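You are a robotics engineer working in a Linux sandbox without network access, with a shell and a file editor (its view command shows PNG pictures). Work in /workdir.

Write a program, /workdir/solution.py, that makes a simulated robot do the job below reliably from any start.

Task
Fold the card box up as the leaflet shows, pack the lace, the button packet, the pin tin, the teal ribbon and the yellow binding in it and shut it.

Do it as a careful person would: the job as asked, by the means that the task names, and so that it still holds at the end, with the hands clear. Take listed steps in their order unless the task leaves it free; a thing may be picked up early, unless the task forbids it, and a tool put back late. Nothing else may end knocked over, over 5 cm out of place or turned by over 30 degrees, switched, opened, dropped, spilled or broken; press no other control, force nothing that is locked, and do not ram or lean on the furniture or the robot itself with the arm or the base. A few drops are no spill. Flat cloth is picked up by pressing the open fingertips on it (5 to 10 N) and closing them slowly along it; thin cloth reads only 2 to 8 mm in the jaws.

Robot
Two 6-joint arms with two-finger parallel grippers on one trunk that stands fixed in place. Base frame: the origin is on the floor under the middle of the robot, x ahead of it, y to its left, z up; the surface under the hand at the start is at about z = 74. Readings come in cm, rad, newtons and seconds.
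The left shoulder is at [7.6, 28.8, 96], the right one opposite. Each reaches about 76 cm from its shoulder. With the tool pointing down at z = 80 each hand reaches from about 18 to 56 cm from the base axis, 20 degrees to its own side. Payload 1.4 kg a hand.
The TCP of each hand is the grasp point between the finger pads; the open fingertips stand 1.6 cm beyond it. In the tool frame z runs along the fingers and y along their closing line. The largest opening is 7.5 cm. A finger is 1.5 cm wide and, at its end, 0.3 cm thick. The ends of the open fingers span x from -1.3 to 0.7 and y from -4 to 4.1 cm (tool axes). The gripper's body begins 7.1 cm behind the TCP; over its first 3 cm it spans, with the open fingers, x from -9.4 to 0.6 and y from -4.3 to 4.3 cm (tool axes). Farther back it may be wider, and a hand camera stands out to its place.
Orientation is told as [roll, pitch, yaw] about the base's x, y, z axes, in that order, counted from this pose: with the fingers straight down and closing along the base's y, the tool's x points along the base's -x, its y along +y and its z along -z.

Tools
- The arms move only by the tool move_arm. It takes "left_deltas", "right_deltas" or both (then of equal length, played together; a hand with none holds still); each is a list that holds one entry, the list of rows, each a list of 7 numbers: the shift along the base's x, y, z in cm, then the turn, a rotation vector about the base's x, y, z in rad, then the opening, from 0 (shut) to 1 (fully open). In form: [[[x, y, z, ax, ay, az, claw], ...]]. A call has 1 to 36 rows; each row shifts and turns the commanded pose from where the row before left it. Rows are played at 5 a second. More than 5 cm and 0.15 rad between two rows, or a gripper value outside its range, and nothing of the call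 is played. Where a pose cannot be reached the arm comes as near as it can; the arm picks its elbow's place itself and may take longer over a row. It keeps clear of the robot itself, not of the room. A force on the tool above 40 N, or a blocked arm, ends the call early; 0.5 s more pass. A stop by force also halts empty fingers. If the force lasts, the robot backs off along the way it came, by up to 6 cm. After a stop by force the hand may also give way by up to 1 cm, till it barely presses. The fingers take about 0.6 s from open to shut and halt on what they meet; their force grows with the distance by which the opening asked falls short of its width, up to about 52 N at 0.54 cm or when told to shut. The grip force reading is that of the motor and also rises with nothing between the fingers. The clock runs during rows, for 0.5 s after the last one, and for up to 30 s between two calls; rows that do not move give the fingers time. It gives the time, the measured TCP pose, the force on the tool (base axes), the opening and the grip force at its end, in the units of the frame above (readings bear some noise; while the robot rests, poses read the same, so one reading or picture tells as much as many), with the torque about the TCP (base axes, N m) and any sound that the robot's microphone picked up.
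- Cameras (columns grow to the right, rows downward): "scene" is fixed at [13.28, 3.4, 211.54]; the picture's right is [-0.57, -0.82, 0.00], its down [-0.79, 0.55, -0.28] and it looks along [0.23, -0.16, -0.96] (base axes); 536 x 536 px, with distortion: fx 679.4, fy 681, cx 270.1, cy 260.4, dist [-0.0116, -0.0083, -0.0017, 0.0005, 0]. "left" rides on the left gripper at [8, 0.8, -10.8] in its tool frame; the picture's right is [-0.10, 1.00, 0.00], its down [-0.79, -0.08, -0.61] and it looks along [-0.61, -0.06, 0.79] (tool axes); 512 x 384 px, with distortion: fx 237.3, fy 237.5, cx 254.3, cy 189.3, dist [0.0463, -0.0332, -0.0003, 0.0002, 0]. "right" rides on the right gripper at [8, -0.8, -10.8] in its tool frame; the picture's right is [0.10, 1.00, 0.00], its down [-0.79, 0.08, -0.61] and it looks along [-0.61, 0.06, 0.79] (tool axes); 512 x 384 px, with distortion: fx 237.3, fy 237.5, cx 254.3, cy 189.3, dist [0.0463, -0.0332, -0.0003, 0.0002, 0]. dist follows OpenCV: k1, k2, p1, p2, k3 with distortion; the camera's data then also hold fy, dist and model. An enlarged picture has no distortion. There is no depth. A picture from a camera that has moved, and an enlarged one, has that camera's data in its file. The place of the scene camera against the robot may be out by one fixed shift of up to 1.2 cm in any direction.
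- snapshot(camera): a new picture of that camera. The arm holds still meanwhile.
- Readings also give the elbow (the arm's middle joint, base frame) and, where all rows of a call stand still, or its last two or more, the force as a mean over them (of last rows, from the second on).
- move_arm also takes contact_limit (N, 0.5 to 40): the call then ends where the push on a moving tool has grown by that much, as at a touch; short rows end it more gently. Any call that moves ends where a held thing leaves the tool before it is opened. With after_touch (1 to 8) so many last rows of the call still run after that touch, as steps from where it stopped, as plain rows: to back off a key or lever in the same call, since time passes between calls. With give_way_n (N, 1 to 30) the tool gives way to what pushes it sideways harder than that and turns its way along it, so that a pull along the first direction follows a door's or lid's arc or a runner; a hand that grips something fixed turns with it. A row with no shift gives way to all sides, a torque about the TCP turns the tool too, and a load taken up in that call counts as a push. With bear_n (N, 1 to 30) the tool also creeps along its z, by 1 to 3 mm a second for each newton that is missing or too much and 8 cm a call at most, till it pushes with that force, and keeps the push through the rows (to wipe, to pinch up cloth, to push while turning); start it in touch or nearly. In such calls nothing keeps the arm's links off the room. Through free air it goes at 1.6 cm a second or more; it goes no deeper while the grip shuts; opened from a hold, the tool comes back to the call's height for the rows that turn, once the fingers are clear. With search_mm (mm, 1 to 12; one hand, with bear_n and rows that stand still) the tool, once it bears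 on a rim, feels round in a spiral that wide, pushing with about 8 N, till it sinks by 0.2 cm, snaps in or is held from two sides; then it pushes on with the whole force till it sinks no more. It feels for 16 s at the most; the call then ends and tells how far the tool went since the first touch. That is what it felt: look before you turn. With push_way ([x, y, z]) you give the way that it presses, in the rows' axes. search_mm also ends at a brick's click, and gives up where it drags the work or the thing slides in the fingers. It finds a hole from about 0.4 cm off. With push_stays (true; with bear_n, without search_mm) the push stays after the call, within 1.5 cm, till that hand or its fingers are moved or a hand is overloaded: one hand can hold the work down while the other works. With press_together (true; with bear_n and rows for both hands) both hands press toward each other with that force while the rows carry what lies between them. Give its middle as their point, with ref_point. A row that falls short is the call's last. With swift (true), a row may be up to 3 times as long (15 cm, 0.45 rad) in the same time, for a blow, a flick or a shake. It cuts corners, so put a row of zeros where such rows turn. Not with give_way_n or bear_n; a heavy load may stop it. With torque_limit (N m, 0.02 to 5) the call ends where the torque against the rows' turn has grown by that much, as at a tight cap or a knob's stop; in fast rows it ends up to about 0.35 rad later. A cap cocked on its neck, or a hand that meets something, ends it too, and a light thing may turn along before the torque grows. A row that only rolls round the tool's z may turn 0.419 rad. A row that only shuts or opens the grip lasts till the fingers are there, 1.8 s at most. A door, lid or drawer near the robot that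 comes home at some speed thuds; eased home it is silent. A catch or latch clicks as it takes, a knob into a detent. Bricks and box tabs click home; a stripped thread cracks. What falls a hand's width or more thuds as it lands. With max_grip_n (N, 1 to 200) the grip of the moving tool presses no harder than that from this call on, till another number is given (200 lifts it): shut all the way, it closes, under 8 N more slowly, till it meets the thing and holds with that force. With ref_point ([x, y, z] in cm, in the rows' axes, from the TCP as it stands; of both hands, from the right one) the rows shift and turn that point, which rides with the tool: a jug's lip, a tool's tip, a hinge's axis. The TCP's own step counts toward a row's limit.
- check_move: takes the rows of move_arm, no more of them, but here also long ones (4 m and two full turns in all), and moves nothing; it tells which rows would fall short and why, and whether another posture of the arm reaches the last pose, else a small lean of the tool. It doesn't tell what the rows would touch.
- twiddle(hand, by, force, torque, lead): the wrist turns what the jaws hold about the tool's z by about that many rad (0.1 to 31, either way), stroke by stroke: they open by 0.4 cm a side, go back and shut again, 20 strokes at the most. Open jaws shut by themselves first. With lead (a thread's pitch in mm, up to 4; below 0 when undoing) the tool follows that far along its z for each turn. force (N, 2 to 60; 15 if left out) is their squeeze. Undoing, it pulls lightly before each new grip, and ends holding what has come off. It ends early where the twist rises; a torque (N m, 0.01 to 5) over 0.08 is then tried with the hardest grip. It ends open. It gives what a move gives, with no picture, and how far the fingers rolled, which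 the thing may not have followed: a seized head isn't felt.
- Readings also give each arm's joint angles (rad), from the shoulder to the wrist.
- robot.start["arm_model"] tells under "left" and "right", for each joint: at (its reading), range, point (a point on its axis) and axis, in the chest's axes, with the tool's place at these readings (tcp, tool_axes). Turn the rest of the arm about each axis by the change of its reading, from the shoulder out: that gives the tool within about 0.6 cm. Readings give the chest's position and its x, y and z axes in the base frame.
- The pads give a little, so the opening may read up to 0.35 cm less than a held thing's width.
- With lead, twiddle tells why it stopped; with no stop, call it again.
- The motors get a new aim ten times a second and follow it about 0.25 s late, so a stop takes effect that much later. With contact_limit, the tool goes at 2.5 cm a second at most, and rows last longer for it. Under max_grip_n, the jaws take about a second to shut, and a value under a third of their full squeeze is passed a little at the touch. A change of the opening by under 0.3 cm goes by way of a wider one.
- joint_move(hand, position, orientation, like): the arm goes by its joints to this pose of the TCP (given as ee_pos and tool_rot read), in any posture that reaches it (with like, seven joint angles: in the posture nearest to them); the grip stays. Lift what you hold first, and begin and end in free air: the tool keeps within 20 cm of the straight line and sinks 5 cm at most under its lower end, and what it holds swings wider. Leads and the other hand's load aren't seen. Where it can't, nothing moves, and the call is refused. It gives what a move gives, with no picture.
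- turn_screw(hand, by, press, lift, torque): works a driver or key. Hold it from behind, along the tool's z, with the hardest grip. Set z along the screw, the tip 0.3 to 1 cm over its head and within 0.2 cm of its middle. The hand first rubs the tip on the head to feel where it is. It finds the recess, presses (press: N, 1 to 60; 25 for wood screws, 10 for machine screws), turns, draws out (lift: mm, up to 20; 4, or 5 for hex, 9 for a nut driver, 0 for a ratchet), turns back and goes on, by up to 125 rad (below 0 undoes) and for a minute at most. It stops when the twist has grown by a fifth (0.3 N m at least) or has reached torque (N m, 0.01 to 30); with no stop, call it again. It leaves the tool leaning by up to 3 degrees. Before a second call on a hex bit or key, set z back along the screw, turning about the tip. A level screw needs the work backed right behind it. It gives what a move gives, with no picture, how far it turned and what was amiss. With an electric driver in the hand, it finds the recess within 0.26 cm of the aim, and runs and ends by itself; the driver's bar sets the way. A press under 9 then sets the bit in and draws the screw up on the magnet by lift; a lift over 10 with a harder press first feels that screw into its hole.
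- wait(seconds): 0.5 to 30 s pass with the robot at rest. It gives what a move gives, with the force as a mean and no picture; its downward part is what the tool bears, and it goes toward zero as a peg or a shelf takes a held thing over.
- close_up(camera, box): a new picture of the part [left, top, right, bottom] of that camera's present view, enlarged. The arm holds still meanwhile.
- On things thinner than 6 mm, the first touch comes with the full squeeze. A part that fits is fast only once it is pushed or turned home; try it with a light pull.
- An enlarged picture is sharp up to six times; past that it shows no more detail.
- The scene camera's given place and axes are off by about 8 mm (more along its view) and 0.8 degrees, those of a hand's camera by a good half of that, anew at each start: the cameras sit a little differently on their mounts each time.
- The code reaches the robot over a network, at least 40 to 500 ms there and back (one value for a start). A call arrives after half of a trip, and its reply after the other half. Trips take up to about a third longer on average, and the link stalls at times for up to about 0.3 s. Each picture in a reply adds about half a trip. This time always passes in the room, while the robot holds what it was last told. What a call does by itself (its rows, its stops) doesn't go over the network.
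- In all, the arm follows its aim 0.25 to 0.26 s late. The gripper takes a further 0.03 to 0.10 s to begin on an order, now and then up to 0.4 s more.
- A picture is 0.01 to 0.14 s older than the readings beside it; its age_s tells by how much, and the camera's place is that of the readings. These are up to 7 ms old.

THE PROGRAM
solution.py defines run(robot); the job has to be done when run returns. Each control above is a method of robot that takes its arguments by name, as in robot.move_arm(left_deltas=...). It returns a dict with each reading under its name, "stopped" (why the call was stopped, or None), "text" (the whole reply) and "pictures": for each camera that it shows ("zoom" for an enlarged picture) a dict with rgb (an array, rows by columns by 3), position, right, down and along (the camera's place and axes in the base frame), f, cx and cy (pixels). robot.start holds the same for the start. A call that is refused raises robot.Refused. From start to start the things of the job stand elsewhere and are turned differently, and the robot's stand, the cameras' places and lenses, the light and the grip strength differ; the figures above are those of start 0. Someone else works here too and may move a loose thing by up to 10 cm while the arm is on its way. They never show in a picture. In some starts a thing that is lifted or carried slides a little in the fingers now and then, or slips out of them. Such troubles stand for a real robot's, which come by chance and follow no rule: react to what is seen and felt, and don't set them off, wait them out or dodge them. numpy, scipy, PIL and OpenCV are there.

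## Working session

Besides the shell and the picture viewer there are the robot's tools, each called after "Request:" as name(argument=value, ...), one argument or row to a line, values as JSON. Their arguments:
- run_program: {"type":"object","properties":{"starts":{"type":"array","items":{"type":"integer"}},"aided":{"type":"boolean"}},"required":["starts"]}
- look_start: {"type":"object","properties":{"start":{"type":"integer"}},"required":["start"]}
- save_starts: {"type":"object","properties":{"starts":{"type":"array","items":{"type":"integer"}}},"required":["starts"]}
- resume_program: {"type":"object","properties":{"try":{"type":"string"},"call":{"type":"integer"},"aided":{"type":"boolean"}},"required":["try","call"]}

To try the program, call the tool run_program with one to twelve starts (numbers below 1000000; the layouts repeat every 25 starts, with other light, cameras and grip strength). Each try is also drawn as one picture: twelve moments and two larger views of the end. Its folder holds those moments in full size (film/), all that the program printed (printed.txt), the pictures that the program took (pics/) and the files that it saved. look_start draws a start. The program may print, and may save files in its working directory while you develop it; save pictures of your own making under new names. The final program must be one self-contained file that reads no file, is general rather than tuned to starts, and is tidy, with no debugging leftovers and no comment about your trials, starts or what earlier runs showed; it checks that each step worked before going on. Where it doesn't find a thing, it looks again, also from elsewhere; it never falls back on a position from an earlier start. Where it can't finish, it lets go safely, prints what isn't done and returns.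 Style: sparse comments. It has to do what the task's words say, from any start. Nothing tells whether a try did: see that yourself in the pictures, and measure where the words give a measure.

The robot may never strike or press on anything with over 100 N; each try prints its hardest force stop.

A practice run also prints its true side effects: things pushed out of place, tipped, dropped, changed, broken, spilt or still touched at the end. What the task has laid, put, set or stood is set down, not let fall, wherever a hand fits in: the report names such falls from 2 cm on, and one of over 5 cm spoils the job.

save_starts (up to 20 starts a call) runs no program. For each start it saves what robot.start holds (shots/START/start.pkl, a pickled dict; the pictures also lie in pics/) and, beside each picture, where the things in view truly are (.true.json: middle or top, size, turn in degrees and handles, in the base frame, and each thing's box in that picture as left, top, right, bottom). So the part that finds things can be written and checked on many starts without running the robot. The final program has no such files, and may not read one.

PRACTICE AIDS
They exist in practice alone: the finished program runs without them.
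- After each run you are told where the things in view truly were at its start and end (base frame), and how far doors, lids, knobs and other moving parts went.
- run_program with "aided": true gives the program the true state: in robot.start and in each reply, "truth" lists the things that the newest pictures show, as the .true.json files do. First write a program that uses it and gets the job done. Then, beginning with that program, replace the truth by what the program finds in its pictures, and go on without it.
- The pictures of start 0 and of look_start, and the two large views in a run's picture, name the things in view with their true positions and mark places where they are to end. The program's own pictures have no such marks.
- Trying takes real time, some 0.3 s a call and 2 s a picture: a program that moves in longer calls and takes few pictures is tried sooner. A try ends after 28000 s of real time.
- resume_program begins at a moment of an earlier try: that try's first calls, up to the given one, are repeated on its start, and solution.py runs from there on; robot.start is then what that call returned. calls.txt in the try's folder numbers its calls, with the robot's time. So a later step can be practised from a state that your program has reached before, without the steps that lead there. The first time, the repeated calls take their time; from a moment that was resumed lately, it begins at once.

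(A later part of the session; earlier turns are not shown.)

```bash
cd /workdir && cat dev/logs.sh; W=220 dev/logs.sh 070; cat runs/070_start14/printed.txt | tail -5; tail -12 runs/070_start14/calls.txt | cut -c1-200
```

```text
#!/bin/bash
cd /workdir; for d in $(ls -d runs/* | sort -V | tail -$1); do echo "#### $d"; cat $d/log.txt | grep -v "times; it has" | cut -c1-${W:-170}; grep -v '^$' $d/printed.txt | tail -${T:-3}; done
#### runs/004_start11
spin 27.2 None [31.44, 41.46, 97.74] [0.007, 0.0, 0.0] [-0.2, 0.1, -0.7] | [41.77, -1.94, 106.25] [2.84, -1.569, -1.271] [1.3, 0.3, -1.4] 0.0 []
open 29.5 None [31.44, 41.46, 97.74] [0.007, 0.0, 0.0] [-1.0, -0.3, -0.7] | [41.74, -1.87, 106.23] [2.648, -1.569, -1.077] [0.9, 0.1, -0.6] 7.51 []
right hand would fall short: row 1 (row 1: the arm is stretched; short by 27.7 cm and 0.0 rad; no clear posture reaches the last pose from here)
#### runs/005_start11
bear 38.4 None [35.67, -28.75, 75.53] [-0.002, -0.014, -0.004] [-1.4, 1.7, 6.2] [0.037, 0.583, 0.0, 2.046, 0.499, 1.574, 0.042] ["right joints allow a turn about the tool's z of: [2.094, -2.094]"]
wait 40.0 None [35.67, -28.73, 75.52] [-0.002, -0.014, -0.004] [-1.6, 0.0, 5.8] [0.037, 0.583, 0.0, 2.046, 0.499, 1.574, 0.042] []
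+5 41.6 None [35.31, -28.74, 79.4] [-0.002, -0.002, -0.002] [0.5, -0.5, -1.9] [0.038, 0.48, 0.0, 2.018, 0.642, 1.574, 0.04] ["right joints allow a turn about the tool's z of: [2.094, -2.094]"]
#### runs/006_start14
over t5 |  | box [40.1, -4.6, 74.1] 10.0 0 | L [1.9  4.98 2.15] [-0.8 -0.5  0.3] R [-15.47  -3.86   2.07] [0.  0.  1.7]
hold t8 |  | box [40.2, -4.7, 74.1] 10.0 0 | L [1.89 4.82 0.51] [-0.7  1.8  8.8] R [-15.47  -3.86   2.07] [-0.1  0.1  0.2]
down t9 |  | box [40.2, -4.7, 74.1] 10.0 0 | L [1.93 4.86 0.49] [-3.1  3.8 10.2] R [-15.17  -4.07   0.06] [-0.9  0.4 -0.4]
in t11 |  | box [40.2, -4.7, 74.1] 10.0 0 | L [1.94 4.84 0.49] [-2.5  1.9  7.7] R [-15.06  -4.13   0.02] [-7.8 -0.2 10.5]
arc10 t12 |  | box [40.2, -4.7, 74.1] 10.0 0 | L [1.93 4.84 0.5 ] [-3.1  2.5 10.6] R [-14.34  -4.13   0.34] [0.  0.4 0.1]
arc20 t14 |  | box [40.2, -4.7, 74.1] 10.0 0 | L [1.93 4.83 0.5 ] [-3.3  3.4 10.5] R [-13.71  -3.97   1.15] [-0.6  0.3 -0.5]
arc30 t15 |  | box [40.2, -4.7, 74.1] 10.0 0 | L [1.93 4.82 0.5 ] [-2.9  3.1  8.9] R [-13.3   -3.98   1.82] [ 1.3  0.1 -1.1]
off t17 |  | box [40.2, -4.7, 74.1] 10.0 0 | L [1.92 4.81 0.5 ] [-2.4  3.   9.6] R [-16.05  -3.98   1.9 ] [ 1.6  1.9 -2. ]
NOTE ["right hand out of reach, approached as far as the arm can: row 2 (row 2: the arm would meet the robot's body; short by 0.4 cm and 0.0 rad)"]
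under t20 |  | box [40.2, -4.7, 74.1] 10.0 0 | L [1.96 4.77 0.51] [-2.8  2.8  9.1] R [-13.75  -4.18   0.29] [-4.2 -1.   4.3]
arc60 t22 |  | box [40.3, -4.7, 74.1] 10.0 0 | L [1.95 4.76 0.51] [-4.2  2.   9. ] R [-11.49  -4.26   3.05] [ 0.4  1.9 -1.5]
back t24 |  | box [40.3, -4.7, 74.1] 10.0 0 | L [1.96 4.76 0.51] [-3.   2.3  9.6] R [-13.18  -4.12   0.57] [ 0.1 -1.5  2.5]
wait t30 |  | box [40.3, -4.8, 74.1] 10.0 0 | L [1.96 4.74 0.51] [-3.6  2.9 10.1] R [-13.22  -4.14   0.54] [-0.8 -0.2  0.1]
arc90 t32 |  | box [40.3, -4.8, 74.1] 10.0 0 | L [1.96 4.73 0.51] [-2.5  1.4  9.7] R [-9.52 -4.26  3.73] [-0.7 -0.7  0.4]
back t35 |  | box [40.3, -4.8, 74.1] 10.0 0 | L [1.97 4.72 0.51] [-1.8  3.1  9.3] R [-13.1   -4.07   0.62] [-0.2 -0.3  0.6]
wait t40 |  | box [40.3, -4.8, 74.1] 10.0 0 | L [1.95 4.71 0.5 ] [-3.3  2.6  9.9] R [-13.11  -4.07   0.62] [ 0.  -0.1  0.7]
arc110 t43 |  | box [40.3, -4.8, 74.1] 10.0 0 | L [1.95 4.69 0.5 ] [-2.1  2.9 10.3] R [-8.13 -4.27  3.56] [-2.6 -1.1  0.3]
back t46 |  | box [40.3, -4.8, 74.1] 10.0 0 | L [1.95 4.68 0.5 ] [-3.2  2.2  9.4] R [-13.07  -4.07   0.68] [ 0.3 -0.4  2. ]
wait t52 |  | box [40.3, -4.8, 74.1] 10.0 0 | L [1.96 4.67 0.5 ] [-2.8  3.1  9. ] R [-13.07  -4.08   0.68] [ 0.1 -0.7  0.2]
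arc130 t55 |  | box [40.3, -4.8, 74.1] 10.0 0 | L [1.96 4.66 0.5 ] [-2.8  2.6  8.5] R [-7.19 -4.23  2.95] [-0.4 -0.4  0.1]
back t58 |  | box [40.3, -4.8, 74.1] 10.0 0 | L [1.97 4.66 0.5 ] [-2.5  2.3  9.7] R [-13.09  -4.09   0.54] [ 0.5 -0.4  1.1]
wait t64 |  | box [40.3, -4.8, 74.1] 10.0 0 | L [1.98 4.65 0.5 ] [-2.4  2.5  8.2] R [-13.09  -4.09   0.54] [0.3 0.  0.9]
arc150 t68 |  | box [40.3, -4.8, 74.1] 10.0 0 | L [2.02 4.64 0.51] [-2.3  2.5  9.1] R [-6.33 -4.22  1.85] [-1.9 -2.1  1.3]
back t72 |  | box [40.3, -4.8, 74.1] 10.0 0 | L [2.02 4.63 0.51] [-2.   2.2  8.9] R [-13.17  -4.07   0.62] [-0.5 -0.1  2. ]
wait t77 |  | box [40.4, -4.9, 74.1] 10.0 0 | L [2.02 4.62 0.51] [-2.9  2.2  9.8] R [-13.18  -4.08   0.62] [-0.4 -0.3 -0.1]
wait t108 |  | box [40.4, -4.9, 74.1] 10.0 0 | L [2.02 4.55 0.48] [-2.3  2.7 10.2] R [-13.22  -4.08   0.59] [ 0.5 -0.2 -0.1]
wait t139 |  | box [40.4, -4.9, 74.1] 10.0 0 | L [2.06 4.51 0.49] [-3.3  2.   8.9] R [-13.23  -4.09   0.58] [-0.3 -0.6  0.5]
#### runs/007_start14
NOTE ['right hand out of reach, approached as far as the arm can: row 6 (row 6: the arm would meet the other arm; short by 0.8 cm and 0.087 rad)']
hold t6 |  | box [40.4, -4.9, 74.1] 10.0 0 | L [3.21 5.63 0.5 ] [-2.5  1.9  7.8] R [-11.22  -4.08   2.12] [ 0.3 -0.4  0.3]
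    finger [-14.66  -4.08   1.48] 6.99
down t8 |  | box [40.4, -4.9, 74.1] 10.0 0 | L [3.22 5.61 0.49] [-2.8  3.6  7.7] R [-11.24  -4.07   0.6 ] [-0.4 -1.7  3.8]
    finger [-14.68  -4.06  -0.04] 6.99
in t10 |  | box [40.7, -5.0, 74.1] 11.0 0 | L [3.38 5.49 0.49] [-3.   2.3  6.7] R [-11.56  -4.38   0.31] [-1.  -0.3  1.9]
    finger [-13.62  -4.39  -0.04] 4.19
arc10 t11 |  | box [40.7, -5.0, 74.1] 11.0 0 | L [3.38 5.48 0.49] [-3.1  3.   8.8] R [-11.46  -4.28   0.76] [-0.5  0.1 -0.4]
    finger [-13.53  -4.29   0.4 ] 4.19
arc20 t12 |  | box [40.7, -5.0, 74.1] 11.0 0 | L [3.37 5.48 0.49] [-2.9  2.1  7.8] R [-11.16  -4.23   1.53] [ 1.4  0.6 -1.3]
    finger [-13.23  -4.23   1.15] 4.19
arc30 t14 |  | box [40.7, -5.0, 74.1] 11.0 0 | L [3.38 5.47 0.49] [-2.3  2.7  8.6] R [-10.91  -4.25   2.05] [-0.6  0.3 -0.3]
    finger [-12.97  -4.25   1.69] 4.19
off t15 |  | box [40.7, -5.0, 74.1] 11.0 0 | L [3.38 5.47 0.49] [-2.5  3.   8. ] R [-12.12  -4.16   2.25] [ 1.8  1.6 -1.1]
    finger [-15.06  -4.19   1.75] 5.96
under t18 |  | box [40.7, -5.0, 74.1] 11.0 0 | L [3.38 5.46 0.49] [-3.7  2.4  7. ] R [-10.13  -4.05   0.91] [-0.2  0.1 -0.3]
    finger [-13.06  -4.07   0.37] 5.96
arc60 t20 |  | box [40.7, -5.0, 74.1] 11.0 0 | L [3.39 5.44 0.49] [-3.1  1.6  8.6] R [-8.34 -4.28  3.46] [-0.8 -0.4 -0.9]
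    finger [-11.28  -4.3    2.95] 5.96
back t22 |  | box [40.7, -5.0, 74.1] 11.0 0 | L [3.39 5.43 0.49] [-2.2  2.6  7.9] R [-9.68 -4.15  1.89] [0.3 0.6 0.6]
    finger [-12.61  -4.17   1.35] 5.96
wait t28 |  | box [40.7, -5.0, 74.1] 11.0 0 | L [3.4  5.42 0.51] [-2.2  2.7  8. ] R [-9.69 -4.15  1.88] [-0.2 -0.5 -0.2]
    finger [-12.62  -4.17   1.34] 5.96
arc90 t30 |  | box [40.7, -5.0, 74.1] 11.0 0 | L [3.4  5.42 0.51] [-3.8  2.3  8.4] R [-6.35 -4.14  4.31] [-2.2 -0.5  0.3]
    finger [-9.29 -4.16  3.77] 5.96
back t33 |  | box [40.7, -5.0, 74.1] 11.0 0 | L [3.41 5.41 0.51] [-2.4  2.6  8.7] R [-9.75 -4.04  1.91] [-0.5  0.   1.2]
    finger [-12.69  -4.05   1.38] 5.96
wait t38 |  | box [40.7, -5.0, 74.1] 11.0 0 | L [3.41 5.4  0.51] [-1.7  2.6  8.3] R [-9.79 -3.98  1.91] [ 0.  -0.6  0.2]
    finger [-12.73  -4.     1.38] 5.96
arc110 t41 |  | box [40.8, -5.0, 74.1] 11.0 0 | L [3.42 5.38 0.51] [-2.5  2.4  7.3] R [-4.97 -4.12  4.12] [-0.6 -0.5  0.1]
    finger [-7.9  -4.14  3.58] 5.96
back t44 |  | box [40.8, -5.0, 74.1] 11.0 0 | L [3.42 5.37 0.51] [-1.7  1.9  8.1] R [-9.81 -3.93  1.9 ] [1.8 1.2 0.8]
    finger [-12.74  -3.95   1.37] 5.96
wait t50 |  | box [40.8, -5.1, 74.1] 11.0 0 | L [3.42 5.36 0.5 ] [-2.8  2.3  8.7] R [-9.81 -3.96  1.88] [0.6 0.2 0.3]
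    finger [-12.74  -3.98   1.35] 5.96
arc130 t53 |  | box [40.8, -5.1, 74.1] 11.0 0 | L [3.42 5.33 0.5 ] [-3.3  2.   8.1] R [-3.93 -4.24  3.39] [ 0.  -0.2  0.3]
    finger [-6.86 -4.26  2.87] 5.96
back t56 |  | box [40.8, -5.1, 74.1] 11.0 0 | L [3.43 5.33 0.49] [-1.   2.6  9. ] R [-9.69 -4.12  1.92] [-0.3 -0.5  0.3]
    finger [-12.62  -4.14   1.4 ] 5.96
wait t62 |  | box [40.8, -5.1, 74.1] 11.0 0 | L [3.44 5.3  0.49] [-2.   2.2  8.7] R [-9.75 -4.05  1.8 ] [ 0.3 -0.2  0.9]
    finger [-12.69  -4.08   1.29] 5.96
arc150 t66 |  | box [40.8, -5.1, 74.1] 11.0 0 | L [3.44 5.29 0.49] [-2.2  2.   7.1] R [-3.22 -4.17  2.4 ] [-1.6 -1.4 -0.4]
    finger [-6.16 -4.2   1.89] 5.96
back t69 |  | box [40.8, -5.1, 74.1] 11.0 0 | L [3.45 5.29 0.49] [-1.7  2.4  8.9] R [-9.75 -3.96  1.86] [-0.7 -0.5  1.6]
    finger [-12.69  -3.98   1.34] 5.96
wait t75 |  | box [40.8, -5.1, 74.1] 11.0 0 | L [3.46 5.28 0.49] [-2.6  2.4  8.7] R [-9.76 -3.96  1.86] [ 0.4 -0.2  1.2]
    finger [-12.7   -3.97   1.34] 5.96
wait t106 |  | box [40.9, -5.2, 74.1] 11.0 0 | L [3.5  5.23 0.5 ] [-1.9  3.2  7.8] R [-9.8  -4.    1.81] [ 0.1 -0.5  0.4]
    finger [-12.73  -4.02   1.29] 5.96
wait t136 |  | box [40.9, -5.2, 74.1] 11.0 0 | L [3.52 5.19 0.5 ] [-1.9  1.3  8.3] R [-9.86 -4.02  1.8 ] [-0.6 -0.3  0. ]
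    finger [-12.79  -4.04   1.29] 5.96
#### runs/008_start14
NOTE ['right hand out of reach, approached as far as the arm can: row 5 (row 5: the arm would meet the other arm; short by 0.5 cm and 0.052 rad)']
NOTE ['right hand out of reach, approached as far as the arm can: row 1 (row 1: the arm would meet the other arm; short by 1.4 cm and 0.087 rad)']
hold 0.0 [40.3 -4.8 74. ] fin [-13.    -3.46  20.65] [-0.6  0.1  0. ] L [-4.8  2.9 13.3]
down 0.0 [40.3 -4.8 74. ] fin [-14.57  -4.05  -0.06] [-0.2 -0.6  4.9] L [-4.6  3.4 12.5]
in 1.0 0.1 [40.9 -5.  74. ] fin [-14.2   -3.87  -0.05] [-1.2 -1.8  4.7] L [-4.   3.4 12.3]
  arc5 0.0 [41.2 -5.2 74. ] fin [-14.04  -3.85   0.13] [-0.4 -0.2 -0.2] L [-4.7  3.5 13.4]
  arc10 0.0 [41.3 -5.3 74. ] fin [-13.57  -4.04   0.43] [-0.1 -0.1 -0.5] L [-6.4  4.7 14.1]
  arc20 0.0 [41.4 -5.3 74. ] fin [-13.08  -4.09   1.34] [ 0.6  0.7 -0.7] L [-4.5  3.9 13.3]
  arc30 0.0 [41.4 -5.3 74. ] fin [-12.71  -4.12   1.94] [-0.4  1.2 -0.6] L [-4.7  3.4 12.5]
down 0.0 [41.4 -5.3 74. ] fin [-14.66  -3.99  -0.06] [ 0.  -1.   1.6] L [-7.2  5.5 16.2]
in 1.5 0.0 [42.  -5.4 74. ] fin [-14.2   -3.79  -0.07] [-0.6 -1.1  2.7] L [-4.9  4.2 15.2]
  arc5 0.0 [42.3 -5.5 74. ] fin [-14.03  -4.18  -0.01] [-1.9 -0.7  0.3] L [-4.   2.7 10.9]
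  arc10 0.2 [42.5 -5.6 74. ] fin [-14.06  -4.01   0.17] [-1.1 -0.6 -2.4] L [-3.8  3.9 12.8]
  arc20 0.2 [42.5 -5.6 74. ] fin [-12.63  -4.02   1.2 ] [ 0.7  0.7 -0.6] L [-3.6  3.4 11.8]
  arc30 0.2 [42.5 -5.6 74. ] fin [-12.22  -4.04   1.88] [-0.9 -0.2 -0.2] L [-3.9  3.6 12.5]
down 0.2 [42.5 -5.6 74. ] fin [-14.65  -3.96  -0.07] [-0.8  0.1  3.5] L [-3.9  3.6 11.9]
in 2.0 0.0 [43.1 -5.7 74. ] fin [-14.03  -3.99  -0.05] [-1.8  0.   3.5] L [-2.1  2.6 12.2]
  arc5 0.0 [43.4 -5.8 74. ] fin [-14.04  -3.98  -0.03] [-1.9  0.6 -1.4] L [-2.8  3.9 14. ]
  arc10 0.4 [43.7 -6.  74. ] fin [-14.04  -3.62   0.08] [-1.2 -1.9 -1.6] L [-3.8  2.9 13. ]
  arc20 0.7 [43.8 -6.  74. ] fin [-12.21  -4.05   1.24] [-0.9 -0.3 -1.2] L [-3.3  4.2 14.1]
  arc30 0.7 [43.8 -6.  74. ] fin [-11.66  -4.02   2.04] [-0.7 -0.7 -0.4] L [-3.2  4.1 14.1]
down 0.7 [43.8 -6.  74. ] fin [-14.67  -4.06  -0.09] [ 0.5 -0.9  3. ] L [-3.   2.6 14.8]
in 2.5 0.0 [44.2 -6.  74. ] fin [-13.91  -4.08   0.01] [-2.6 -1.2  4. ] L [-3.5  3.2 12.3]
  arc5 0.0 [44.4 -6.  74. ] fin [-13.94  -4.04   0.08] [-3.  -0.9  1.5] L [-2.7  3.2 12.4]
  arc10 0.0 [44.8 -6.1 74. ] fin [-13.96  -3.85   0.16] [-1.7 -1.2 -0.4] L [-2.4  1.8 11.4]
  arc20 0.0 [44.8 -6.1 74. ] fin [-11.74  -4.01   1.12] [-0.1 -0.6 -0.8] L [-3.1  3.  12.2]
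  arc30 0.0 [44.8 -6.1 74. ] fin [-11.14  -3.96   1.92] [-0.3 -0.5 -0.7] L [-2.7  1.6 11.5]
#### runs/009_start6
press t8 |  | box [49.2, -11.8, 74.1] 12.0 0 | L [-0.02 11.93  0.66] [-2.7  2.3  4. ] R [  0.16 -12.14   0.36] [ 0.7 -0.1  4.7]
dragged t12 |  | box [46.2, -10.0, 74.2] 7.0 0 | L [ 1.64 10.57  0.7 ] [ 1.3 -1.5  2.2] R [  2.44 -12.09   0.38] [ 3.8 -0.2  3.3]
up t14 |  | box [46.1, -9.9, 74.2] 7.0 0 | L [-1.9  14.32  4.91] [ 4.1 -3.  -1.1] R [-4.75 -9.94  4.72] [ 0.4  0.4 -1.1]
in 0.0 0.0 [46.1 -9.9 74. ] 7.0 fin [-14.18  -3.01  -0.84] [-1.1  0.6  0. ] L [-0.5  1.1  4.1]
arc10 0.0 0.0 [46.1 -9.9 74. ] 7.0 fin [-14.15  -3.25   0.01] [-1.9 -0.4 -1.7] L [-0.9  0.4  4.4]
back 0.0 0.0 [46.1 -9.9 74. ] 7.0 fin [-14.24  -3.    -1.05] [-0.8  0.3  1.4] L [-1.4  0.8  5.1]
wait 0.0 0.0 [46.1 -9.9 74. ] 7.0 fin [-14.24  -2.99  -1.05] [0.  0.5 0.9] L [-1.5  1.3  5.7]
arc20 0.0 0.0 [46.1 -9.9 74. ] 7.0 fin [-13.23  -3.01   1.06] [ 0.3  0.2 -0.4] L [-1.   1.4  4.3]
back -0.1 0.1 [46.1 -9.9 74. ] 7.0 fin [-13.06  -2.89   0.37] [-6.6 -1.4 16.7] L [0.1 0.6 5.2]
wait -0.1 0.1 [46.1 -9.9 74. ] 7.0 fin [-13.05  -2.89   0.37] [-6.2 -1.8 15.9] L [0.7 0.5 4.5]
arc40 -0.0 0.1 [46.1 -9.9 74. ] 7.0 fin [-12.49  -3.06   2.2 ] [ 0.2  0.  -1. ] L [-1.   0.4  5. ]
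back -0.1 0.1 [46.1 -9.9 74. ] 7.0 fin [-13.2   -2.95   0.37] [-4.8 -1.5 14.8] L [1.  0.7 3.5]
wait -0.1 0.1 [46.2 -9.9 74. ] 7.0 fin [-13.29  -2.94   0.37] [-5.3 -1.7 14.2] L [0.7 0.1 5.7]
arc60 0.0 0.1 [46.2 -9.9 74. ] 7.0 fin [-11.51  -3.09   3.06] [-0.5  0.  -0.2] L [-0.1 -0.1  5.2]
back -0.1 0.1 [46.2 -9.9 74. ] 7.0 fin [-13.09  -2.96   0.36] [-4.7 -0.8 14.3] L [0.1 0.6 3.7]
wait -0.1 0.1 [46.2 -9.9 74. ] 7.0 fin [-13.08  -2.96   0.36] [-3.6 -1.2 14.6] L [-0.4  1.1  4.4]
arc90 0.0 0.1 [46.2 -9.9 74. ] 7.0 fin [-9.59 -2.92  3.77] [-1.2 -0.4  0.2] L [0.  0.4 5.4]
back -0.1 0.1 [46.2 -9.9 74. ] 7.0 fin [-13.13  -2.97   0.37] [-3.8 -0.8 14.2] L [-0.1 -0.4  4.7]
wait -0.1 0.1 [46.2 -9.9 74. ] 7.0 fin [-13.12  -2.97   0.37] [-4.3 -1.5 14.5] L [0.5 0.4 4.6]
arc110 -0.0 0.1 [46.2 -9.9 74. ] 7.0 fin [-8.29 -3.06  3.61] [-0.3 -0.3  0.1] L [-0.7  0.6  4.6]
back -0.1 0.1 [46.2 -9.9 74. ] 7.0 fin [-13.17  -2.88   0.36] [-6.4 -0.9 16.6] L [-0.5 -0.5  4.7]
wait -0.1 0.1 [46.2 -9.9 74. ] 7.0 fin [-13.16  -2.88   0.36] [-5.4 -0.9 15.2] L [-0.4  0.6  5.8]
arc130 0.0 0.1 [46.2 -9.9 74. ] 7.0 fin [-7.03 -3.05  2.87] [-0.4 -0.3  0.8] L [-0.7  0.3  5.4]
back -0.1 0.1 [46.2 -9.9 74. ] 7.0 fin [-13.11  -2.9    0.37] [-5.3 -1.  15.8] L [0.2 0.8 4.5]
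wait -0.1 0.1 [46.2 -9.9 74. ] 7.0 fin [-13.09  -2.89   0.37] [-5.4 -2.  15.9] L [0.1 1.  5.2]
arc150 0.0 0.1 [46.2 -9.9 74. ] 7.0 fin [-6.21 -3.25  1.84] [-1.1  0.   0.9] L [-0.2  0.5  4.8]
back -0.1 0.1 [46.2 -9.9 74. ] 7.0 fin [-13.33  -3.01   0.39] [-5.3 -1.6 14.4] L [-0.5  0.5  3.9]
wait -0.1 0.1 [46.2 -9.9 74. ] 7.0 fin [-13.33  -3.01   0.39] [-4.  -1.6 14.2] L [0.  0.2 5.1]
wait -0.1 0.2 [46.3 -9.9 74. ] 7.0 fin [-13.37  -2.99   0.39] [-5.5 -2.1 14.6] L [-1.2  1.3  5.3]
wait -0.1 0.2 [46.3 -9.9 74. ] 7.0 fin [-13.31  -3.     0.37] [-5.4 -1.8 13.8] L [-1.   0.2  5.2]
#### runs/010_start6
drag -0.2 0.7 [-1.5 -0.1  0. ] 12.0 [ 5.3 -3.7  1.3] [2.  0.7 0.7]
drag -1.2 0.7 [-1.1 -0.1  0. ] 12.0 [ 3.1 -0.3  3.6] [ 5.1 -0.6  3.4]
drag -0.2 0.25 [-1.6 -0.1  0. ] 11.0 [ 2.8 -1.1  0.3] [ 2.3 -0.5  0.9]
drag -0.6 2 [-1.3 -0.1  0. ] 11.0 [ 4.5 -2.7  1.8] [ 3.2 -0.6  2.4]
drag -0.6 0.7 [-1.5 -0.1  0. ] 11.0 [ 1.5 -0.3  2.3] [ 4.  -0.5  1.5]
in -0.7 0.1 [ 42.2 -12.3  74. ] 11.0 fin [-13.78  -3.12  -1.6 ] [-2.3  0.6  0.9]
arc10 2.0 0.1 [ 42.3 -12.4  74. ] 12.0 fin [-14.    -2.95   0.13] [-1.4  0.5 -1.1]
   back -0.7 -0.6
arc20 1.4 0.1 [ 42.6 -12.5  74. ] 13.0 fin [-13.58  -2.74   0.98] [ 0.2  0.9 -0.8]
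< truncated lines 160-1328 >
...39.1 -7.6 2) nW88 fW88 nF90 fF90 nB85 fB80 F90 T71 I109 nw1? fw1?
eased r tip [-5.1  -7.75  1.14] F [ 0.11  0.06 -0.1 ] w0.90 lag0.01 0.1 (39.1 -7.6 2) nW88 fW88 nF90 fF90 F90 T72 I109
12.6
lean 12 r tip [-5.41 -7.96  1.28] F [ 0.31  0.34 -0.3 ] w0.91 lag0.01 0.4 (39.1 -7.6 2) nW88 fW88 nF90 fF90 F90 T72 I108
   body [ 5.64 -7.92  7.49] axis [-0.22 -0.01 -0.98]
lean 20 r tip [-5.54 -7.98  1.41] F [ 0.46  0.37 -0.53] w0.91 lag0.01 0.5 (39.1 -7.6 2) nW88 fW88 nF90 fF90 F90 T72 I108
   body [ 6.3  -7.99  5.94] axis [-0.36 -0.01 -0.93]
NOTE ['heard: click, click']
lean 24 r tip [-5.61 -7.95  1.48] F [-0.76  1.56 -1.4 ] w0.91 lag0.04 0.7 (39.5 -7.9 4) nW89 fW89 nF90 fF90 F90 T80 I100
   body [ 6.4  -7.87  5.53] axis [-0.4  -0.02 -0.92]
== leaned call 273 t565 (39.5 -7.9 4) nW89 fW89 nF90 fF90 nB85 fB80 F90 T80 I100 nw1? fw1?
push 8 r tip [ 6.38 -7.83  5.43] F [ 0.4   0.58 -9.7 ] w0.93 lag0.05 2.2 (39.5 -7.9 4) nW89 fW89 nF90 fF90 F90 T80 I100
push 14 r tip [ 6.35 -7.85  5.34] F [  0.47   0.64 -15.4 ] w0.93 lag0.08 3.5 (39.5 -7.9 4) nW89 fW89 nF90 fF90 F90 T80 I100
push 20 r tip [ 6.37 -7.84  5.22] F [  0.33   0.58 -20.86] w0.93 lag0.11 4.8 (39.5 -7.9 4) nW89 fW89 nF90 fF90 F90 T81 I99
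push 26 r tip [ 6.22 -7.87  5.01] F [  0.41   0.56 -26.21] w0.95 lag0.14 6.1 (39.5 -7.9 4) nW89 fW89 nF90 fF90 F90 T82 I98
push 32 r tip [ 6.02 -7.88  4.49] F [  0.     0.31 -30.17] w0.95 lag0.15 7.1 (39.5 -7.9 4) nW89 fW89 nF90 fF90 F90 T84 I97
== pushed call 279 t570 (39.5 -7.9 4) nW89 fW89 nF90 fF90 nB85 fB80 F90 T84 I96 nw1? fw1?
off r tip [-5.67 -7.82  1.48] F [-0.62  1.28 -1.31] w0.93 lag0.03 0.6 (39.5 -7.9 4) nW89 fW89 nF90 fF90 F90 T85 I96
open r tip [-5.61 -7.71  1.5 ] F [-0.74  1.09 -1.47] w2.54 lag0.03 0.5 (39.5 -7.9 4) nW89 fW89 nF90 fF90 F89 T85 I94
== opened call 283 t575 (39.5 -7.9 4) nW89 fW89 nF90 fF90 nB85 fB80 F89 T85 I94 nw1? fw1?
#### runs/066_start14
took r tip [7.02 0.99 5.2 ] F [  8.13   1.53 -12.99] w0.01 lag0.19 4.9 (39.9 -7.9 5) nW89? fW89 nF90? fF90 nB85 fB80 F89 T85 I94 nw1? fw1
== moved call 296 t601 (40.9 -11.0 1) nW89 fW89? nF90 fF90 nB85 fB80? F89 T85 I94 nw1 fw1?
pair right  hold [11.13 19.94  1.99] [ 0.22 -0.1  -0.97] room 4.2 merit 7.1
pin l tip [10.83 20.24  0.13] F [ -0.29   0.55 -19.22] w0.00 lag0.11 8.5 (40.9 -11.0 1) B-0 L0 fw-0
took r tip [-9.24  2.92  3.99] F [-0.23  0.16  1.28] w0.23 lag0.02 0.2 (40.9 -11.0 1) B-0 L0 fw-0
tipped r tip [-6.8   2.84 12.92] F [2.62 0.18 6.28] w1.08 lag0.04 2.6 (42.8 -11.0 2 tilt(26, 79.3)) B-10 L12 fw23
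== far wing loose call 314 t638 (41.2 -11.2 2) nW89 fW89? nF90 fF90 nB85 fB80? F89 T85 I94 nw1 fw5?
pair left [0, 1, -20, 3.95, 22] hold [-6.48 17.1   1.89] [ 0.15  0.19 -0.97] room 3.6 merit 0.5
pin r tip [-6.38 16.8  -0.08] F [  2.73   0.28 -23.03] w0.00 lag0.12 9.3 (41.2 -11.2 2) B-0 L0 fw5
touch l tip [14.12 20.85  0.16] F [ 0.29 -1.34 -2.61] w7.48 lag0.02 0.9 (41.2 -11.2 2) B-0 L0 fw5
slide l tip [12.8  20.93  0.21] F [-5.28 -0.61 -2.12] w7.49 lag0.12 3.9 (41.2 -11.2 2) B-0 L0 fw5
  . l tip [12.75 20.86  0.87] F [-6.14 -1.02  1.91] w7.49 lag0.13 3.8 (41.2 -11.2 2) B-0 L0 fw13
  . l tip [12.64 20.85  1.04] F [-6.85 -1.19  1.93] w7.49 lag0.16 4.3 (41.2 -11.2 2) B-0 L0 fw16
  . l tip [12.55 20.83  1.25] F [-7.5  -1.15  1.33] w7.02 lag0.18 4.7 (41.2 -11.2 2) B-0 L0 fw19
  . l tip [12.46 20.86  1.48] F [-7.28 -1.08  1.87] w6.11 lag0.17 4.6 (41.2 -11.2 2) B-0 L0 fw22
  . l tip [12.29 20.85  1.74] F [-7.55 -0.98  2.98] w5.12 lag0.17 4.7 (41.2 -11.2 2) B-0 L0 fw26
  . l tip [10.89 20.81  3.25] F [-6.45 -2.03  1.34] w3.93 lag0.14 4.2 (41.2 -11.2 2) B-0 L0 fw55
  . l tip [ 8.88 20.88  3.82] F [-5.36 -3.65 -2.96] w3.60 lag0.10 4.3 (41.2 -11.2 2) B-0 L0 fw88
  . l tip [ 6.58 20.29  2.48] F [-3.7  -1.92 -2.39] w3.59 lag0.07 3.2 (41.2 -11.2 2) B-0 L0 fw134
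== far wing call 338 t688 (41.2 -11.2 2) nW89 fW89? nF90 fF90 nB85 fB80? F89 T85 I94 nw1 fw68?
pair right  hold [-11.   24.    1.9] [ 0.  0. -1.] room 4.1 merit 7.5
pin l tip [-10.94  24.44   0.25] F [ -0.06   0.42 -18.83] w0.00 lag0.09 2.7 (41.2 -11.2 2) B-0 L0 nw-0
took r tip [9.07 3.11 4.17] F [ 0.33  0.46 -0.9 ] w0.32 lag0.05 0.3 (41.2 -11.2 2) B0 L-0 nw-0
tipped r tip [ 7.08  3.2  13.11] F [-2.99  0.9   5.31] w0.89 lag0.06 1.9 (38.2 -11.7 -1 tilt(22, 80.0)) B-10 L8 nw19
== near wing loose call 356 t723 (40.0 -11.7 -1) nW89 fW89? nF90 fF90 nB85 fB80? F89 T85 I94 nw3 fw68?
pair left [0, 1, 20, 3.95, 22] hold [ 3.43 16.31  1.75] [ 0.01  0.47 -0.88] room 1.6 merit -0.1
pin r tip [ 2.84 16.58 -0.1 ] F [ -2.22  -0.04 -16.7 ] w0.00 lag0.12 9.8 (40.0 -11.7 -1) B-0 L0 nw3
touch l tip [-13.62  20.83   0.2 ] F [  5.    -3.66 -16.79] w7.49 lag0.05 1.1 (39.9 -11.7 -1) B-0 L0 nw3
slide l tip [-12.22  20.99   0.29] F [ 4.25 -0.6  -1.57] w7.51 lag0.05 2.9 (39.9 -11.7 -1) B-0 L0 nw2
  . l tip [-12.09  20.97   0.44] F [ 5.19 -0.76  4.11] w7.51 lag0.12 5.9 (39.9 -11.7 -1) B-0 L0 nw3
  . l tip [-12.04  20.99   0.89] F [ 5.33 -1.1   4.34] w7.51 lag0.12 6.3 (39.9 -11.7 -1) B-0 L0 nw10
  . l tip [-8.96 19.34  2.71] F [-0.77  0.66  6.97] w7.36 lag0.04 2.7 (40.0 -11.7 -1) B-0 L0 nw5
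== near wing call 375 t765 (39.9 -11.7 -1) nW89 fW89? nF90 fF90 nB85 fB80? F89 T85 I94 nw5 fw68?
pair right  hold [-2.  30.7  1.9] [ 0.  0. -1.] room 4.2 merit 7.7
pin l tip [-1.9  30.98  0.15] F [ -0.23   0.36 -19.15] w0.00 lag0.09 3.7 (39.9 -11.7 -1) B-0 L0 fl-0
took r tip [-9.4   2.91  4.09] F [0.21 0.07 0.12] w0.23 lag0.01 0.2 (40.0 -11.7 -1) B-0 L-0 fl-0
tipped r tip [-9.45  3.03 20.37] F [0.12 2.45 1.48] w0.23 lag0.04 1.5 (40.1 -3.7 -1 tilt(2, 90.5)) B-44 L-8 fl54
== flap loose call 393 t800 (40.0 -11.5 -1 tilt(6, 75.0)) nW89 fW89? nF90 fF90 nB85 fB80? F89 T85 I94 B-12? L1 nw5 fw68? fl12
pair left [-2, -1, 10, 3.95, 22] hold [-3.01 14.22  1.8 ] [ 0.32  0.34 -0.88] room 4.4 merit 4.8
pin r tip [-3.32 14.74 -0.08] F [ -0.2    1.94 -17.51] w0.00 lag0.16 9.8 (40.1 -11.4 -1 tilt(2, 74.4)) B-7 L5 fl12
NOTE ['stopped in row 2 (left hand): the force on the tool passed its limit at 41 N (the readings are from after the stop); the commanded pose is now the measured one']
touch l tip [-2.76 32.88  0.14] F [0. 0. 0.] w7.49 lag0.00 0.0 (40.1 -11.3 -1 tilt(3, 74.6)) B-9 L4 fl12
slide l tip [-1.71 31.51  0.14] F [-1.83 -0.44  4.93] w7.49 lag0.04 1.2 (39.9 -12.9 -2 tilt(2, 74.4)) B-7 L6 fl14
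  . l tip [-1.44 31.27  0.87] F [-1.51 -1.65  7.14] w7.49 lag0.07 2.1 (39.8 -13.0 -2 tilt(2, 74.4)) B-7 L6 fl25
  . l tip [-1.49 31.22  1.29] F [-2.11 -0.08  8.66] w7.49 lag0.05 1.8 (39.8 -13.0 -2 tilt(2, 74.4)) B-7 L6 fl30
  . l tip [-1.79 31.4   1.79] F [-2.43  0.88  8.36] w7.21 lag0.06 1.5 (39.9 -13.0 -2 tilt(2, 74.4)) B-7 L5 fl30
  . l tip [-2.39 31.83  2.31] F [-1.85  1.4   6.95] w6.04 lag0.05 1.1 (39.9 -13.0 -2 tilt(2, 74.4)) B-7 L5 fl19
  . l tip [-2.47 31.91  2.7 ] F [-1.75  1.47  6.51] w5.13 lag0.05 1.0 (39.9 -13.0 -2 tilt(2, 74.4)) B-7 L5 fl19
  . l tip [-2.31 31.51  3.3 ] F [-1.73  0.92  6.95] w3.90 lag0.05 1.1 (39.9 -13.0 -2 tilt(2, 74.4)) B-7 L5 fl19
  . l tip [-2.04 30.16  3.9 ] F [-1.68  0.41  5.35] w3.75 lag0.05 0.9 (39.9 -13.0 -2 tilt(2, 74.4)) B-7 L5 fl19
  . l tip [-1.99 29.49  3.85] F [-1.81 -0.17  5.17] w3.91 lag0.05 1.0 (39.9 -13.0 -2 tilt(2, 74.4)) B-7 L5 fl19
  . l tip [-2.22 28.79  3.73] F [-1.54 -0.36  4.41] w3.72 lag0.04 0.9 (39.9 -13.0 -2 tilt(2, 74.4)) B-7 L5 fl19
  . l tip [-2.29 28.67  3.67] F [-1.58 -0.49  4.54] w3.89 lag0.04 0.9 (39.9 -13.0 -2 tilt(2, 74.4)) B-7 L5 fl19
  . l tip [-2.36 28.61  3.66] F [-1.65 -0.44  5.29] w3.61 lag0.05 1.0 (39.9 -13.0 -2 tilt(2, 74.4)) B-7 L5 fl19
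== flap call 421 t847 (39.7 -13.2 -2 tilt(4, 74.7)) nW89 fW89? nF90 fF90 nB85 fB80? F89 T85 I94 B-9? L3 nw5 fw68? fl19
#### runs/067_start14
pair left [-3, -1, 10, 24.05, 0] hold [-3.14 -0.64  1.86] [-0.27  0.38 -0.88] room 4.6 merit 5.5
pin r tip [-2.88 -0.14 -0.07] F [  0.17   3.23 -22.75] w0.00 lag0.17 6.4 (39.5 -7.9 4) B0 L-0 nw1? fw1? fl0
touch l tip [-2.93 33.81 -0.1 ] F [ 0.79 -0.89 -6.62] w7.48 lag0.03 0.7 (39.5 -7.9 4) B0 L-0 nw1? fw1? fl0
slide l tip [-2.84 31.84 -0.05] F [-0.27 -7.15 -0.28] w7.49 lag0.12 3.4 (39.5 -7.9 4) B0 L-0 nw1 fw1? fl-0
up l tip [-2.79 31.81  1.47] F [-0.78 -7.86  3.25] w7.49 lag0.13 4.0 (39.5 -7.9 4) B2 L2 nw1? fw1? fl-0
up l tip [-2.74 31.43  4.2 ] F [-0.78 -7.95  2.53] w7.49 lag0.13 4.0 (39.5 -7.9 4) B4 L8 nw1? fw1? fl0
up l tip [-2.65 30.79  6.83] F [-0.9  -8.22  1.96] w7.49 lag0.13 4.2 (39.5 -7.9 4) B7 L12 nw1? fw1? fl2
up l tip [-2.6  29.68  9.43] F [-0.86 -7.92  0.48] w7.49 lag0.12 4.1 (39.5 -7.9 4) B8 L19 nw1? fw1? fl3
raise l tip [-2.91 23.87 15.47] F [-0.31 -0.62  2.31] w7.49 lag0.01 0.6 (39.5 -7.9 4) B0 L2 nw1? fw1? fl3?
raise l tip [-2.86 13.32 20.06] F [-0.25 -0.56  0.79] w7.49 lag0.02 0.5 (39.5 -7.9 4) B0 L2 nw1? fw1? fl3?
raise l tip [-3.14  6.16 20.83] F [ 0.2  -0.96 -0.31] w7.49 lag0.02 0.5 (39.5 -7.9 4) B0 L2 nw1? fw1? fl3?
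== raised call 307 t616 (39.5 -7.9 4) nW89 fW89 nF90 fF90? nB85 fB80 F89 T85 I94 L2 nw1? fw1? fl3?
the left hand cannot get where it is needed
#### runs/068_start14
pair left [-3, -1, 10, 24.05, 0] hold [-3.  -3.   1.9] [ 0.  0. -1.] room 8.3 merit 7.8
pin r tip [-3.12 -2.84 -0.04] F [  0.2    3.26 -23.13] w0.01 lag0.12 4.4 (39.5 -7.9 4) B0 L-0 nw1? fw1? fl0
touch l tip [-2.88 33.73 -0.11] F [ 0.75 -0.73 -6.43] w7.48 lag0.02 0.7 (39.5 -7.9 4) B0? L-0 nw1 fw1? fl0
slide l tip [-2.94 31.83 -0.04] F [-0.12 -7.15 -0.61] w7.49 lag0.12 3.4 (39.5 -7.9 4) B0? L-0 nw1 fw1? fl-0
up l tip [-2.91 31.85  0.53] F [-0.62 -7.83  3.47] w7.49 lag0.12 4.0 (39.5 -7.9 4) B0? L1 nw1 fw1? fl-0
up l tip [-2.89 31.77  1.85] F [-0.7  -7.83  3.65] w7.49 lag0.12 4.0 (39.5 -7.9 4) B0? L3 nw1 fw1? fl-0
up l tip [-2.87 31.61  3.21] F [-0.72 -7.89  3.32] w7.49 lag0.12 4.0 (39.5 -7.9 4) B0? L6 nw1 fw1? fl-0
up l tip [-2.85 31.34  4.56] F [-0.7  -7.98  2.96] w7.49 lag0.12 4.1 (39.5 -7.9 4) B0? L8 nw1 fw1? fl1
under l tip [-2.94 31.07  5.36] F [-0.13 -6.76 -0.41] w7.49 lag0.11 2.7 (39.5 -7.9 4) B0? L9 nw1 fw1? fl1
under l tip [-3.01 30.96  5.47] F [-0.02 -5.91  0.35] w7.49 lag0.08 2.2 (39.5 -7.9 4) B6 L9 nw1? fw1? fl1
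under l tip [-2.96 30.83  5.81] F [ 0.44 -6.41  1.66] w7.49 lag0.10 2.6 (39.5 -7.9 4) B6 L10 nw1? fw1? fl2
under l tip [-2.68 29.96  8.25] F [  1.41 -10.    -1.99] w7.49 lag0.10 2.9 (39.6 -8.0 4) B6 L17 nw1? fw1? fl5
under l tip [-2.48 27.4  11.87] F [  2.45 -11.98  -6.63] w7.49 lag0.07 2.3 (39.6 -8.0 4) B0 L38 nw1? fw1? fl6
NOTE ['stopped in row 5 (right hand): the force on the tool passed its limit at 40 N (the readings are from after the stop); the commanded pose is now the measured one']
in l tip [-2.5  28.49 11.15] F [0. 0. 0.] w5.22 lag0.00 0.0 (39.7 -9.6 3) B-1 L38? nw1? fw1? fl1
grip l tip [-2.29 28.22 11.48] F [-0.36  0.66 -0.63] w0.10 lag0.02 0.4 (39.7 -9.6 3) B-1 L38? nw1? fw1? fl1
raise l tip [-3.3  20.27 15.37] F [-0.07  1.43  0.68] w0.10 lag0.03 0.3 (39.7 -9.6 3) B-1 L38? nw1? fw1? fl1?
raise l tip [-2.99 16.12 17.9 ] F [-0.24 -0.05 -1.02] w0.10 lag0.02 0.4 (39.7 -9.6 3) B-1 L38? nw1? fw1? fl1?
raise l tip [-2.92 11.83 18.95] F [-0.23  0.07 -1.32] w0.10 lag0.02 0.5 (39.7 -9.6 3) B-1 L38? nw1? fw1? fl1?
back l tip [-2.99 21.27 15.12] F [-0.41 -0.02 -2.12] w0.10 lag0.01 0.9 (39.7 -9.6 3) B-1 L38? nw1? fw1? fl1?
== raised call 316 t627 (39.7 -9.6 3) nW89 fW89 nF90 fF90? nB85 fB80 F89 T85 I94 L38? nw1? fw1? fl1?
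#### runs/069_start14
pair left [-3, -1, 10, 24.05, 0] hold [-3.  -3.   1.9] [ 0.  0. -1.] room 8.3 merit 7.8
pin r tip [-3.05 -2.84  0.01] F [  0.28   3.33 -23.48] w0.00 lag0.12 4.5 (39.5 -7.9 4) B0 L-0 nw1? fw1? fl0
touch l tip [-2.95 33.68 -0.12] F [ 0.81 -0.6  -6.43] w7.48 lag0.02 0.7 (39.5 -7.9 4) B0? L-0 nw1 fw1? fl0
slide l tip [-2.87 31.81 -0.05] F [-0.2  -7.12 -0.49] w7.49 lag0.12 3.4 (39.5 -7.9 4) B0? L-0 nw1 fw1? fl-0
up l tip [-2.82 31.72  2.26] F [-0.75 -7.86  3.25] w7.49 lag0.13 4.0 (39.5 -7.9 4) B0? L4 nw1 fw1? fl-0
up l tip [-2.7  30.96  6.17] F [-0.88 -8.19  2.39] w7.49 lag0.13 4.2 (39.5 -7.9 4) B0? L11 nw1 fw1? fl2
up l tip [-2.6  29.41  9.93] F [-0.88 -7.92  0.47] w7.49 lag0.12 4.1 (39.5 -7.9 4) B0? L20 nw1 fw1? fl4
up l tip [-2.46 26.33 13.48] F [-0.47 -5.56 -2.33] w7.49 lag0.09 3.2 (39.5 -7.9 4) B0? L44 nw1 fw1? fl4
down l tip [-3.34 33.07  3.96] F [-0.13 -0.29  1.04] w7.49 lag0.01 0.2 (39.5 -7.9 4) B0? L14 nw1 fw1? fl1
under l tip [-3.06 31.28  0.25] F [0.11 0.01 1.98] w7.49 lag0.02 0.6 (39.5 -7.9 4) B0? L14 nw1 fw1? fl1
lifted l tip [-3.01 25.59 11.78] F [ 0.06 -1.29  1.2 ] w7.49 lag0.02 0.8 (39.5 -7.9 4) B0? L35 nw1? fw1? fl-0
in l tip [-2.95 23.15 11.35] F [ 0.01 -1.51 -0.08] w5.13 lag0.01 0.4 (39.5 -7.9 4) B0? L31 nw1? fw1? fl0
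grip l tip [-3.06 23.17 11.14] F [ 0.13 -0.98  0.8 ] w0.25 lag0.02 0.6 (39.5 -7.9 4) B0? L35 nw1 fw1? fl-6
raise l tip [-2.88 20.15 14.1 ] F [-0.33 -1.96  2.64] w0.25 lag0.04 1.6 (39.5 -7.9 4) B0? L42 nw1 fw1? fl-6
raise l tip [-2.5  16.28 16.33] F [-0.53 -2.62  2.58] w0.25 lag0.04 1.9 (39.4 -7.8 5) B0? L50 nw1 fw1? fl-7
raise l tip [-2.4  12.28 17.71] F [-0.77 -3.    1.45] w0.25 lag0.05 1.9 (39.4 -7.8 5) B0? L54 nw1 fw1? fl-9
back l tip [-2.82 20.7  13.97] F [ 0.35 -2.06 -0.02] w0.25 lag0.03 0.8 (39.4 -7.8 5) B0? L38 nw1 fw1? fl-5
== raised call 315 t631 (39.4 -7.8 5) nW89 fW89 nF90 fF90? nB85 fB81 F89 T85 I94 B7 L33? nw1? fw1?
#### runs/070_start14
pair right  hold [-0.  11.6  1.9] [ 0.  0. -1.] room 3.8 merit 6.5
pin l tip [-0.05 11.79  0.31] F [  0.18   0.31 -19.2 ] w0.00 lag0.10 5.5 (39.5 -7.9 4) B-0 L0 nw1 fw1? fl0?
took r tip [-8.42 -4.79  5.23] F [  1.12   5.27 -11.47] w1.84 lag0.06 2.1 (39.5 -7.9 4) B-0 L0 nw1 fw1? fl0?
tipped r tip [-8.16  3.41 13.81] F [-0.12 -0.44  1.04] w0.01 lag0.01 0.3 (39.5 -7.9 4) B-0 L0 nw1 fw1 fl0?
== back loose call 304 t620 (39.5 -7.9 4) nW89 fW89? nF90 fF90? nB85? fB80? F89 T86 I93 nw1
pair left [-3, -1, 10, 24.05, 0] hold [-3.14 -0.64  1.86] [-0.27  0.38 -0.88] room 4.1 merit 5.5
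pin r tip [-2.76 -0.45 -0.12] F [  0.04   0.54 -22.9 ] w0.00 lag0.21 7.1 (39.5 -7.9 4) B0 L0? nw1? fw1? fl0
NOTE ['stopped in row 6 (left hand): the force on the tool passed its limit at 40 N (the readings are from after the stop); the commanded pose is now the measured one']
under l tip [-3.   32.09  0.16] F [0. 0. 0.] w7.46 lag0.00 0.0 (39.5 -7.9 4) B0 L-0 nw1? fw1? fl0
raise l tip [-3.23 23.53 13.5 ] F [0.28 0.41 0.84] w7.46 lag0.01 0.3 (39.5 -7.9 4) B0 L-0? nw1? fw1? fl0?
raise l tip [-2.94 14.32 18.83] F [ 0.01  0.04 -0.1 ] w7.46 lag0.01 0.1 (39.5 -7.9 4) B0 L-0? nw1? fw1? fl0?
raise l tip [-3.    5.29 19.68] F [ 0.07 -0.12 -0.13] w7.46 lag0.01 0.1 (39.5 -7.9 4) B0 L-0? nw1? fw1? fl0?
(39.5 -7.9 4) nW89 fW89 nF90 fF90? nB85 fB80 F89 T86 I93 nw1?
== raised call 319 t647 (39.5 -7.9 4) nW89 fW89 nF90 fF90? nB85 fB80 F89 T86 I93 nw1?
308 629.4 s move_arm
309 630.5 s move_arm
310 633.1 s move_arm
311 635.2 s move_arm
312 635.3 s snapshot
313 638.5 s move_arm
314 640.7 s move_arm
315 642.8 s move_arm
316 642.9 s snapshot
317 645.8 s move_arm
318 647.3 s move_arm
319 647.4 s close_upcat: runs/004_start11/log.txt: No such file or directory
cat: runs/005_start11/log.txt: No such file or directory
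cat: runs/049_start14/log.txt: No such file or directory
```

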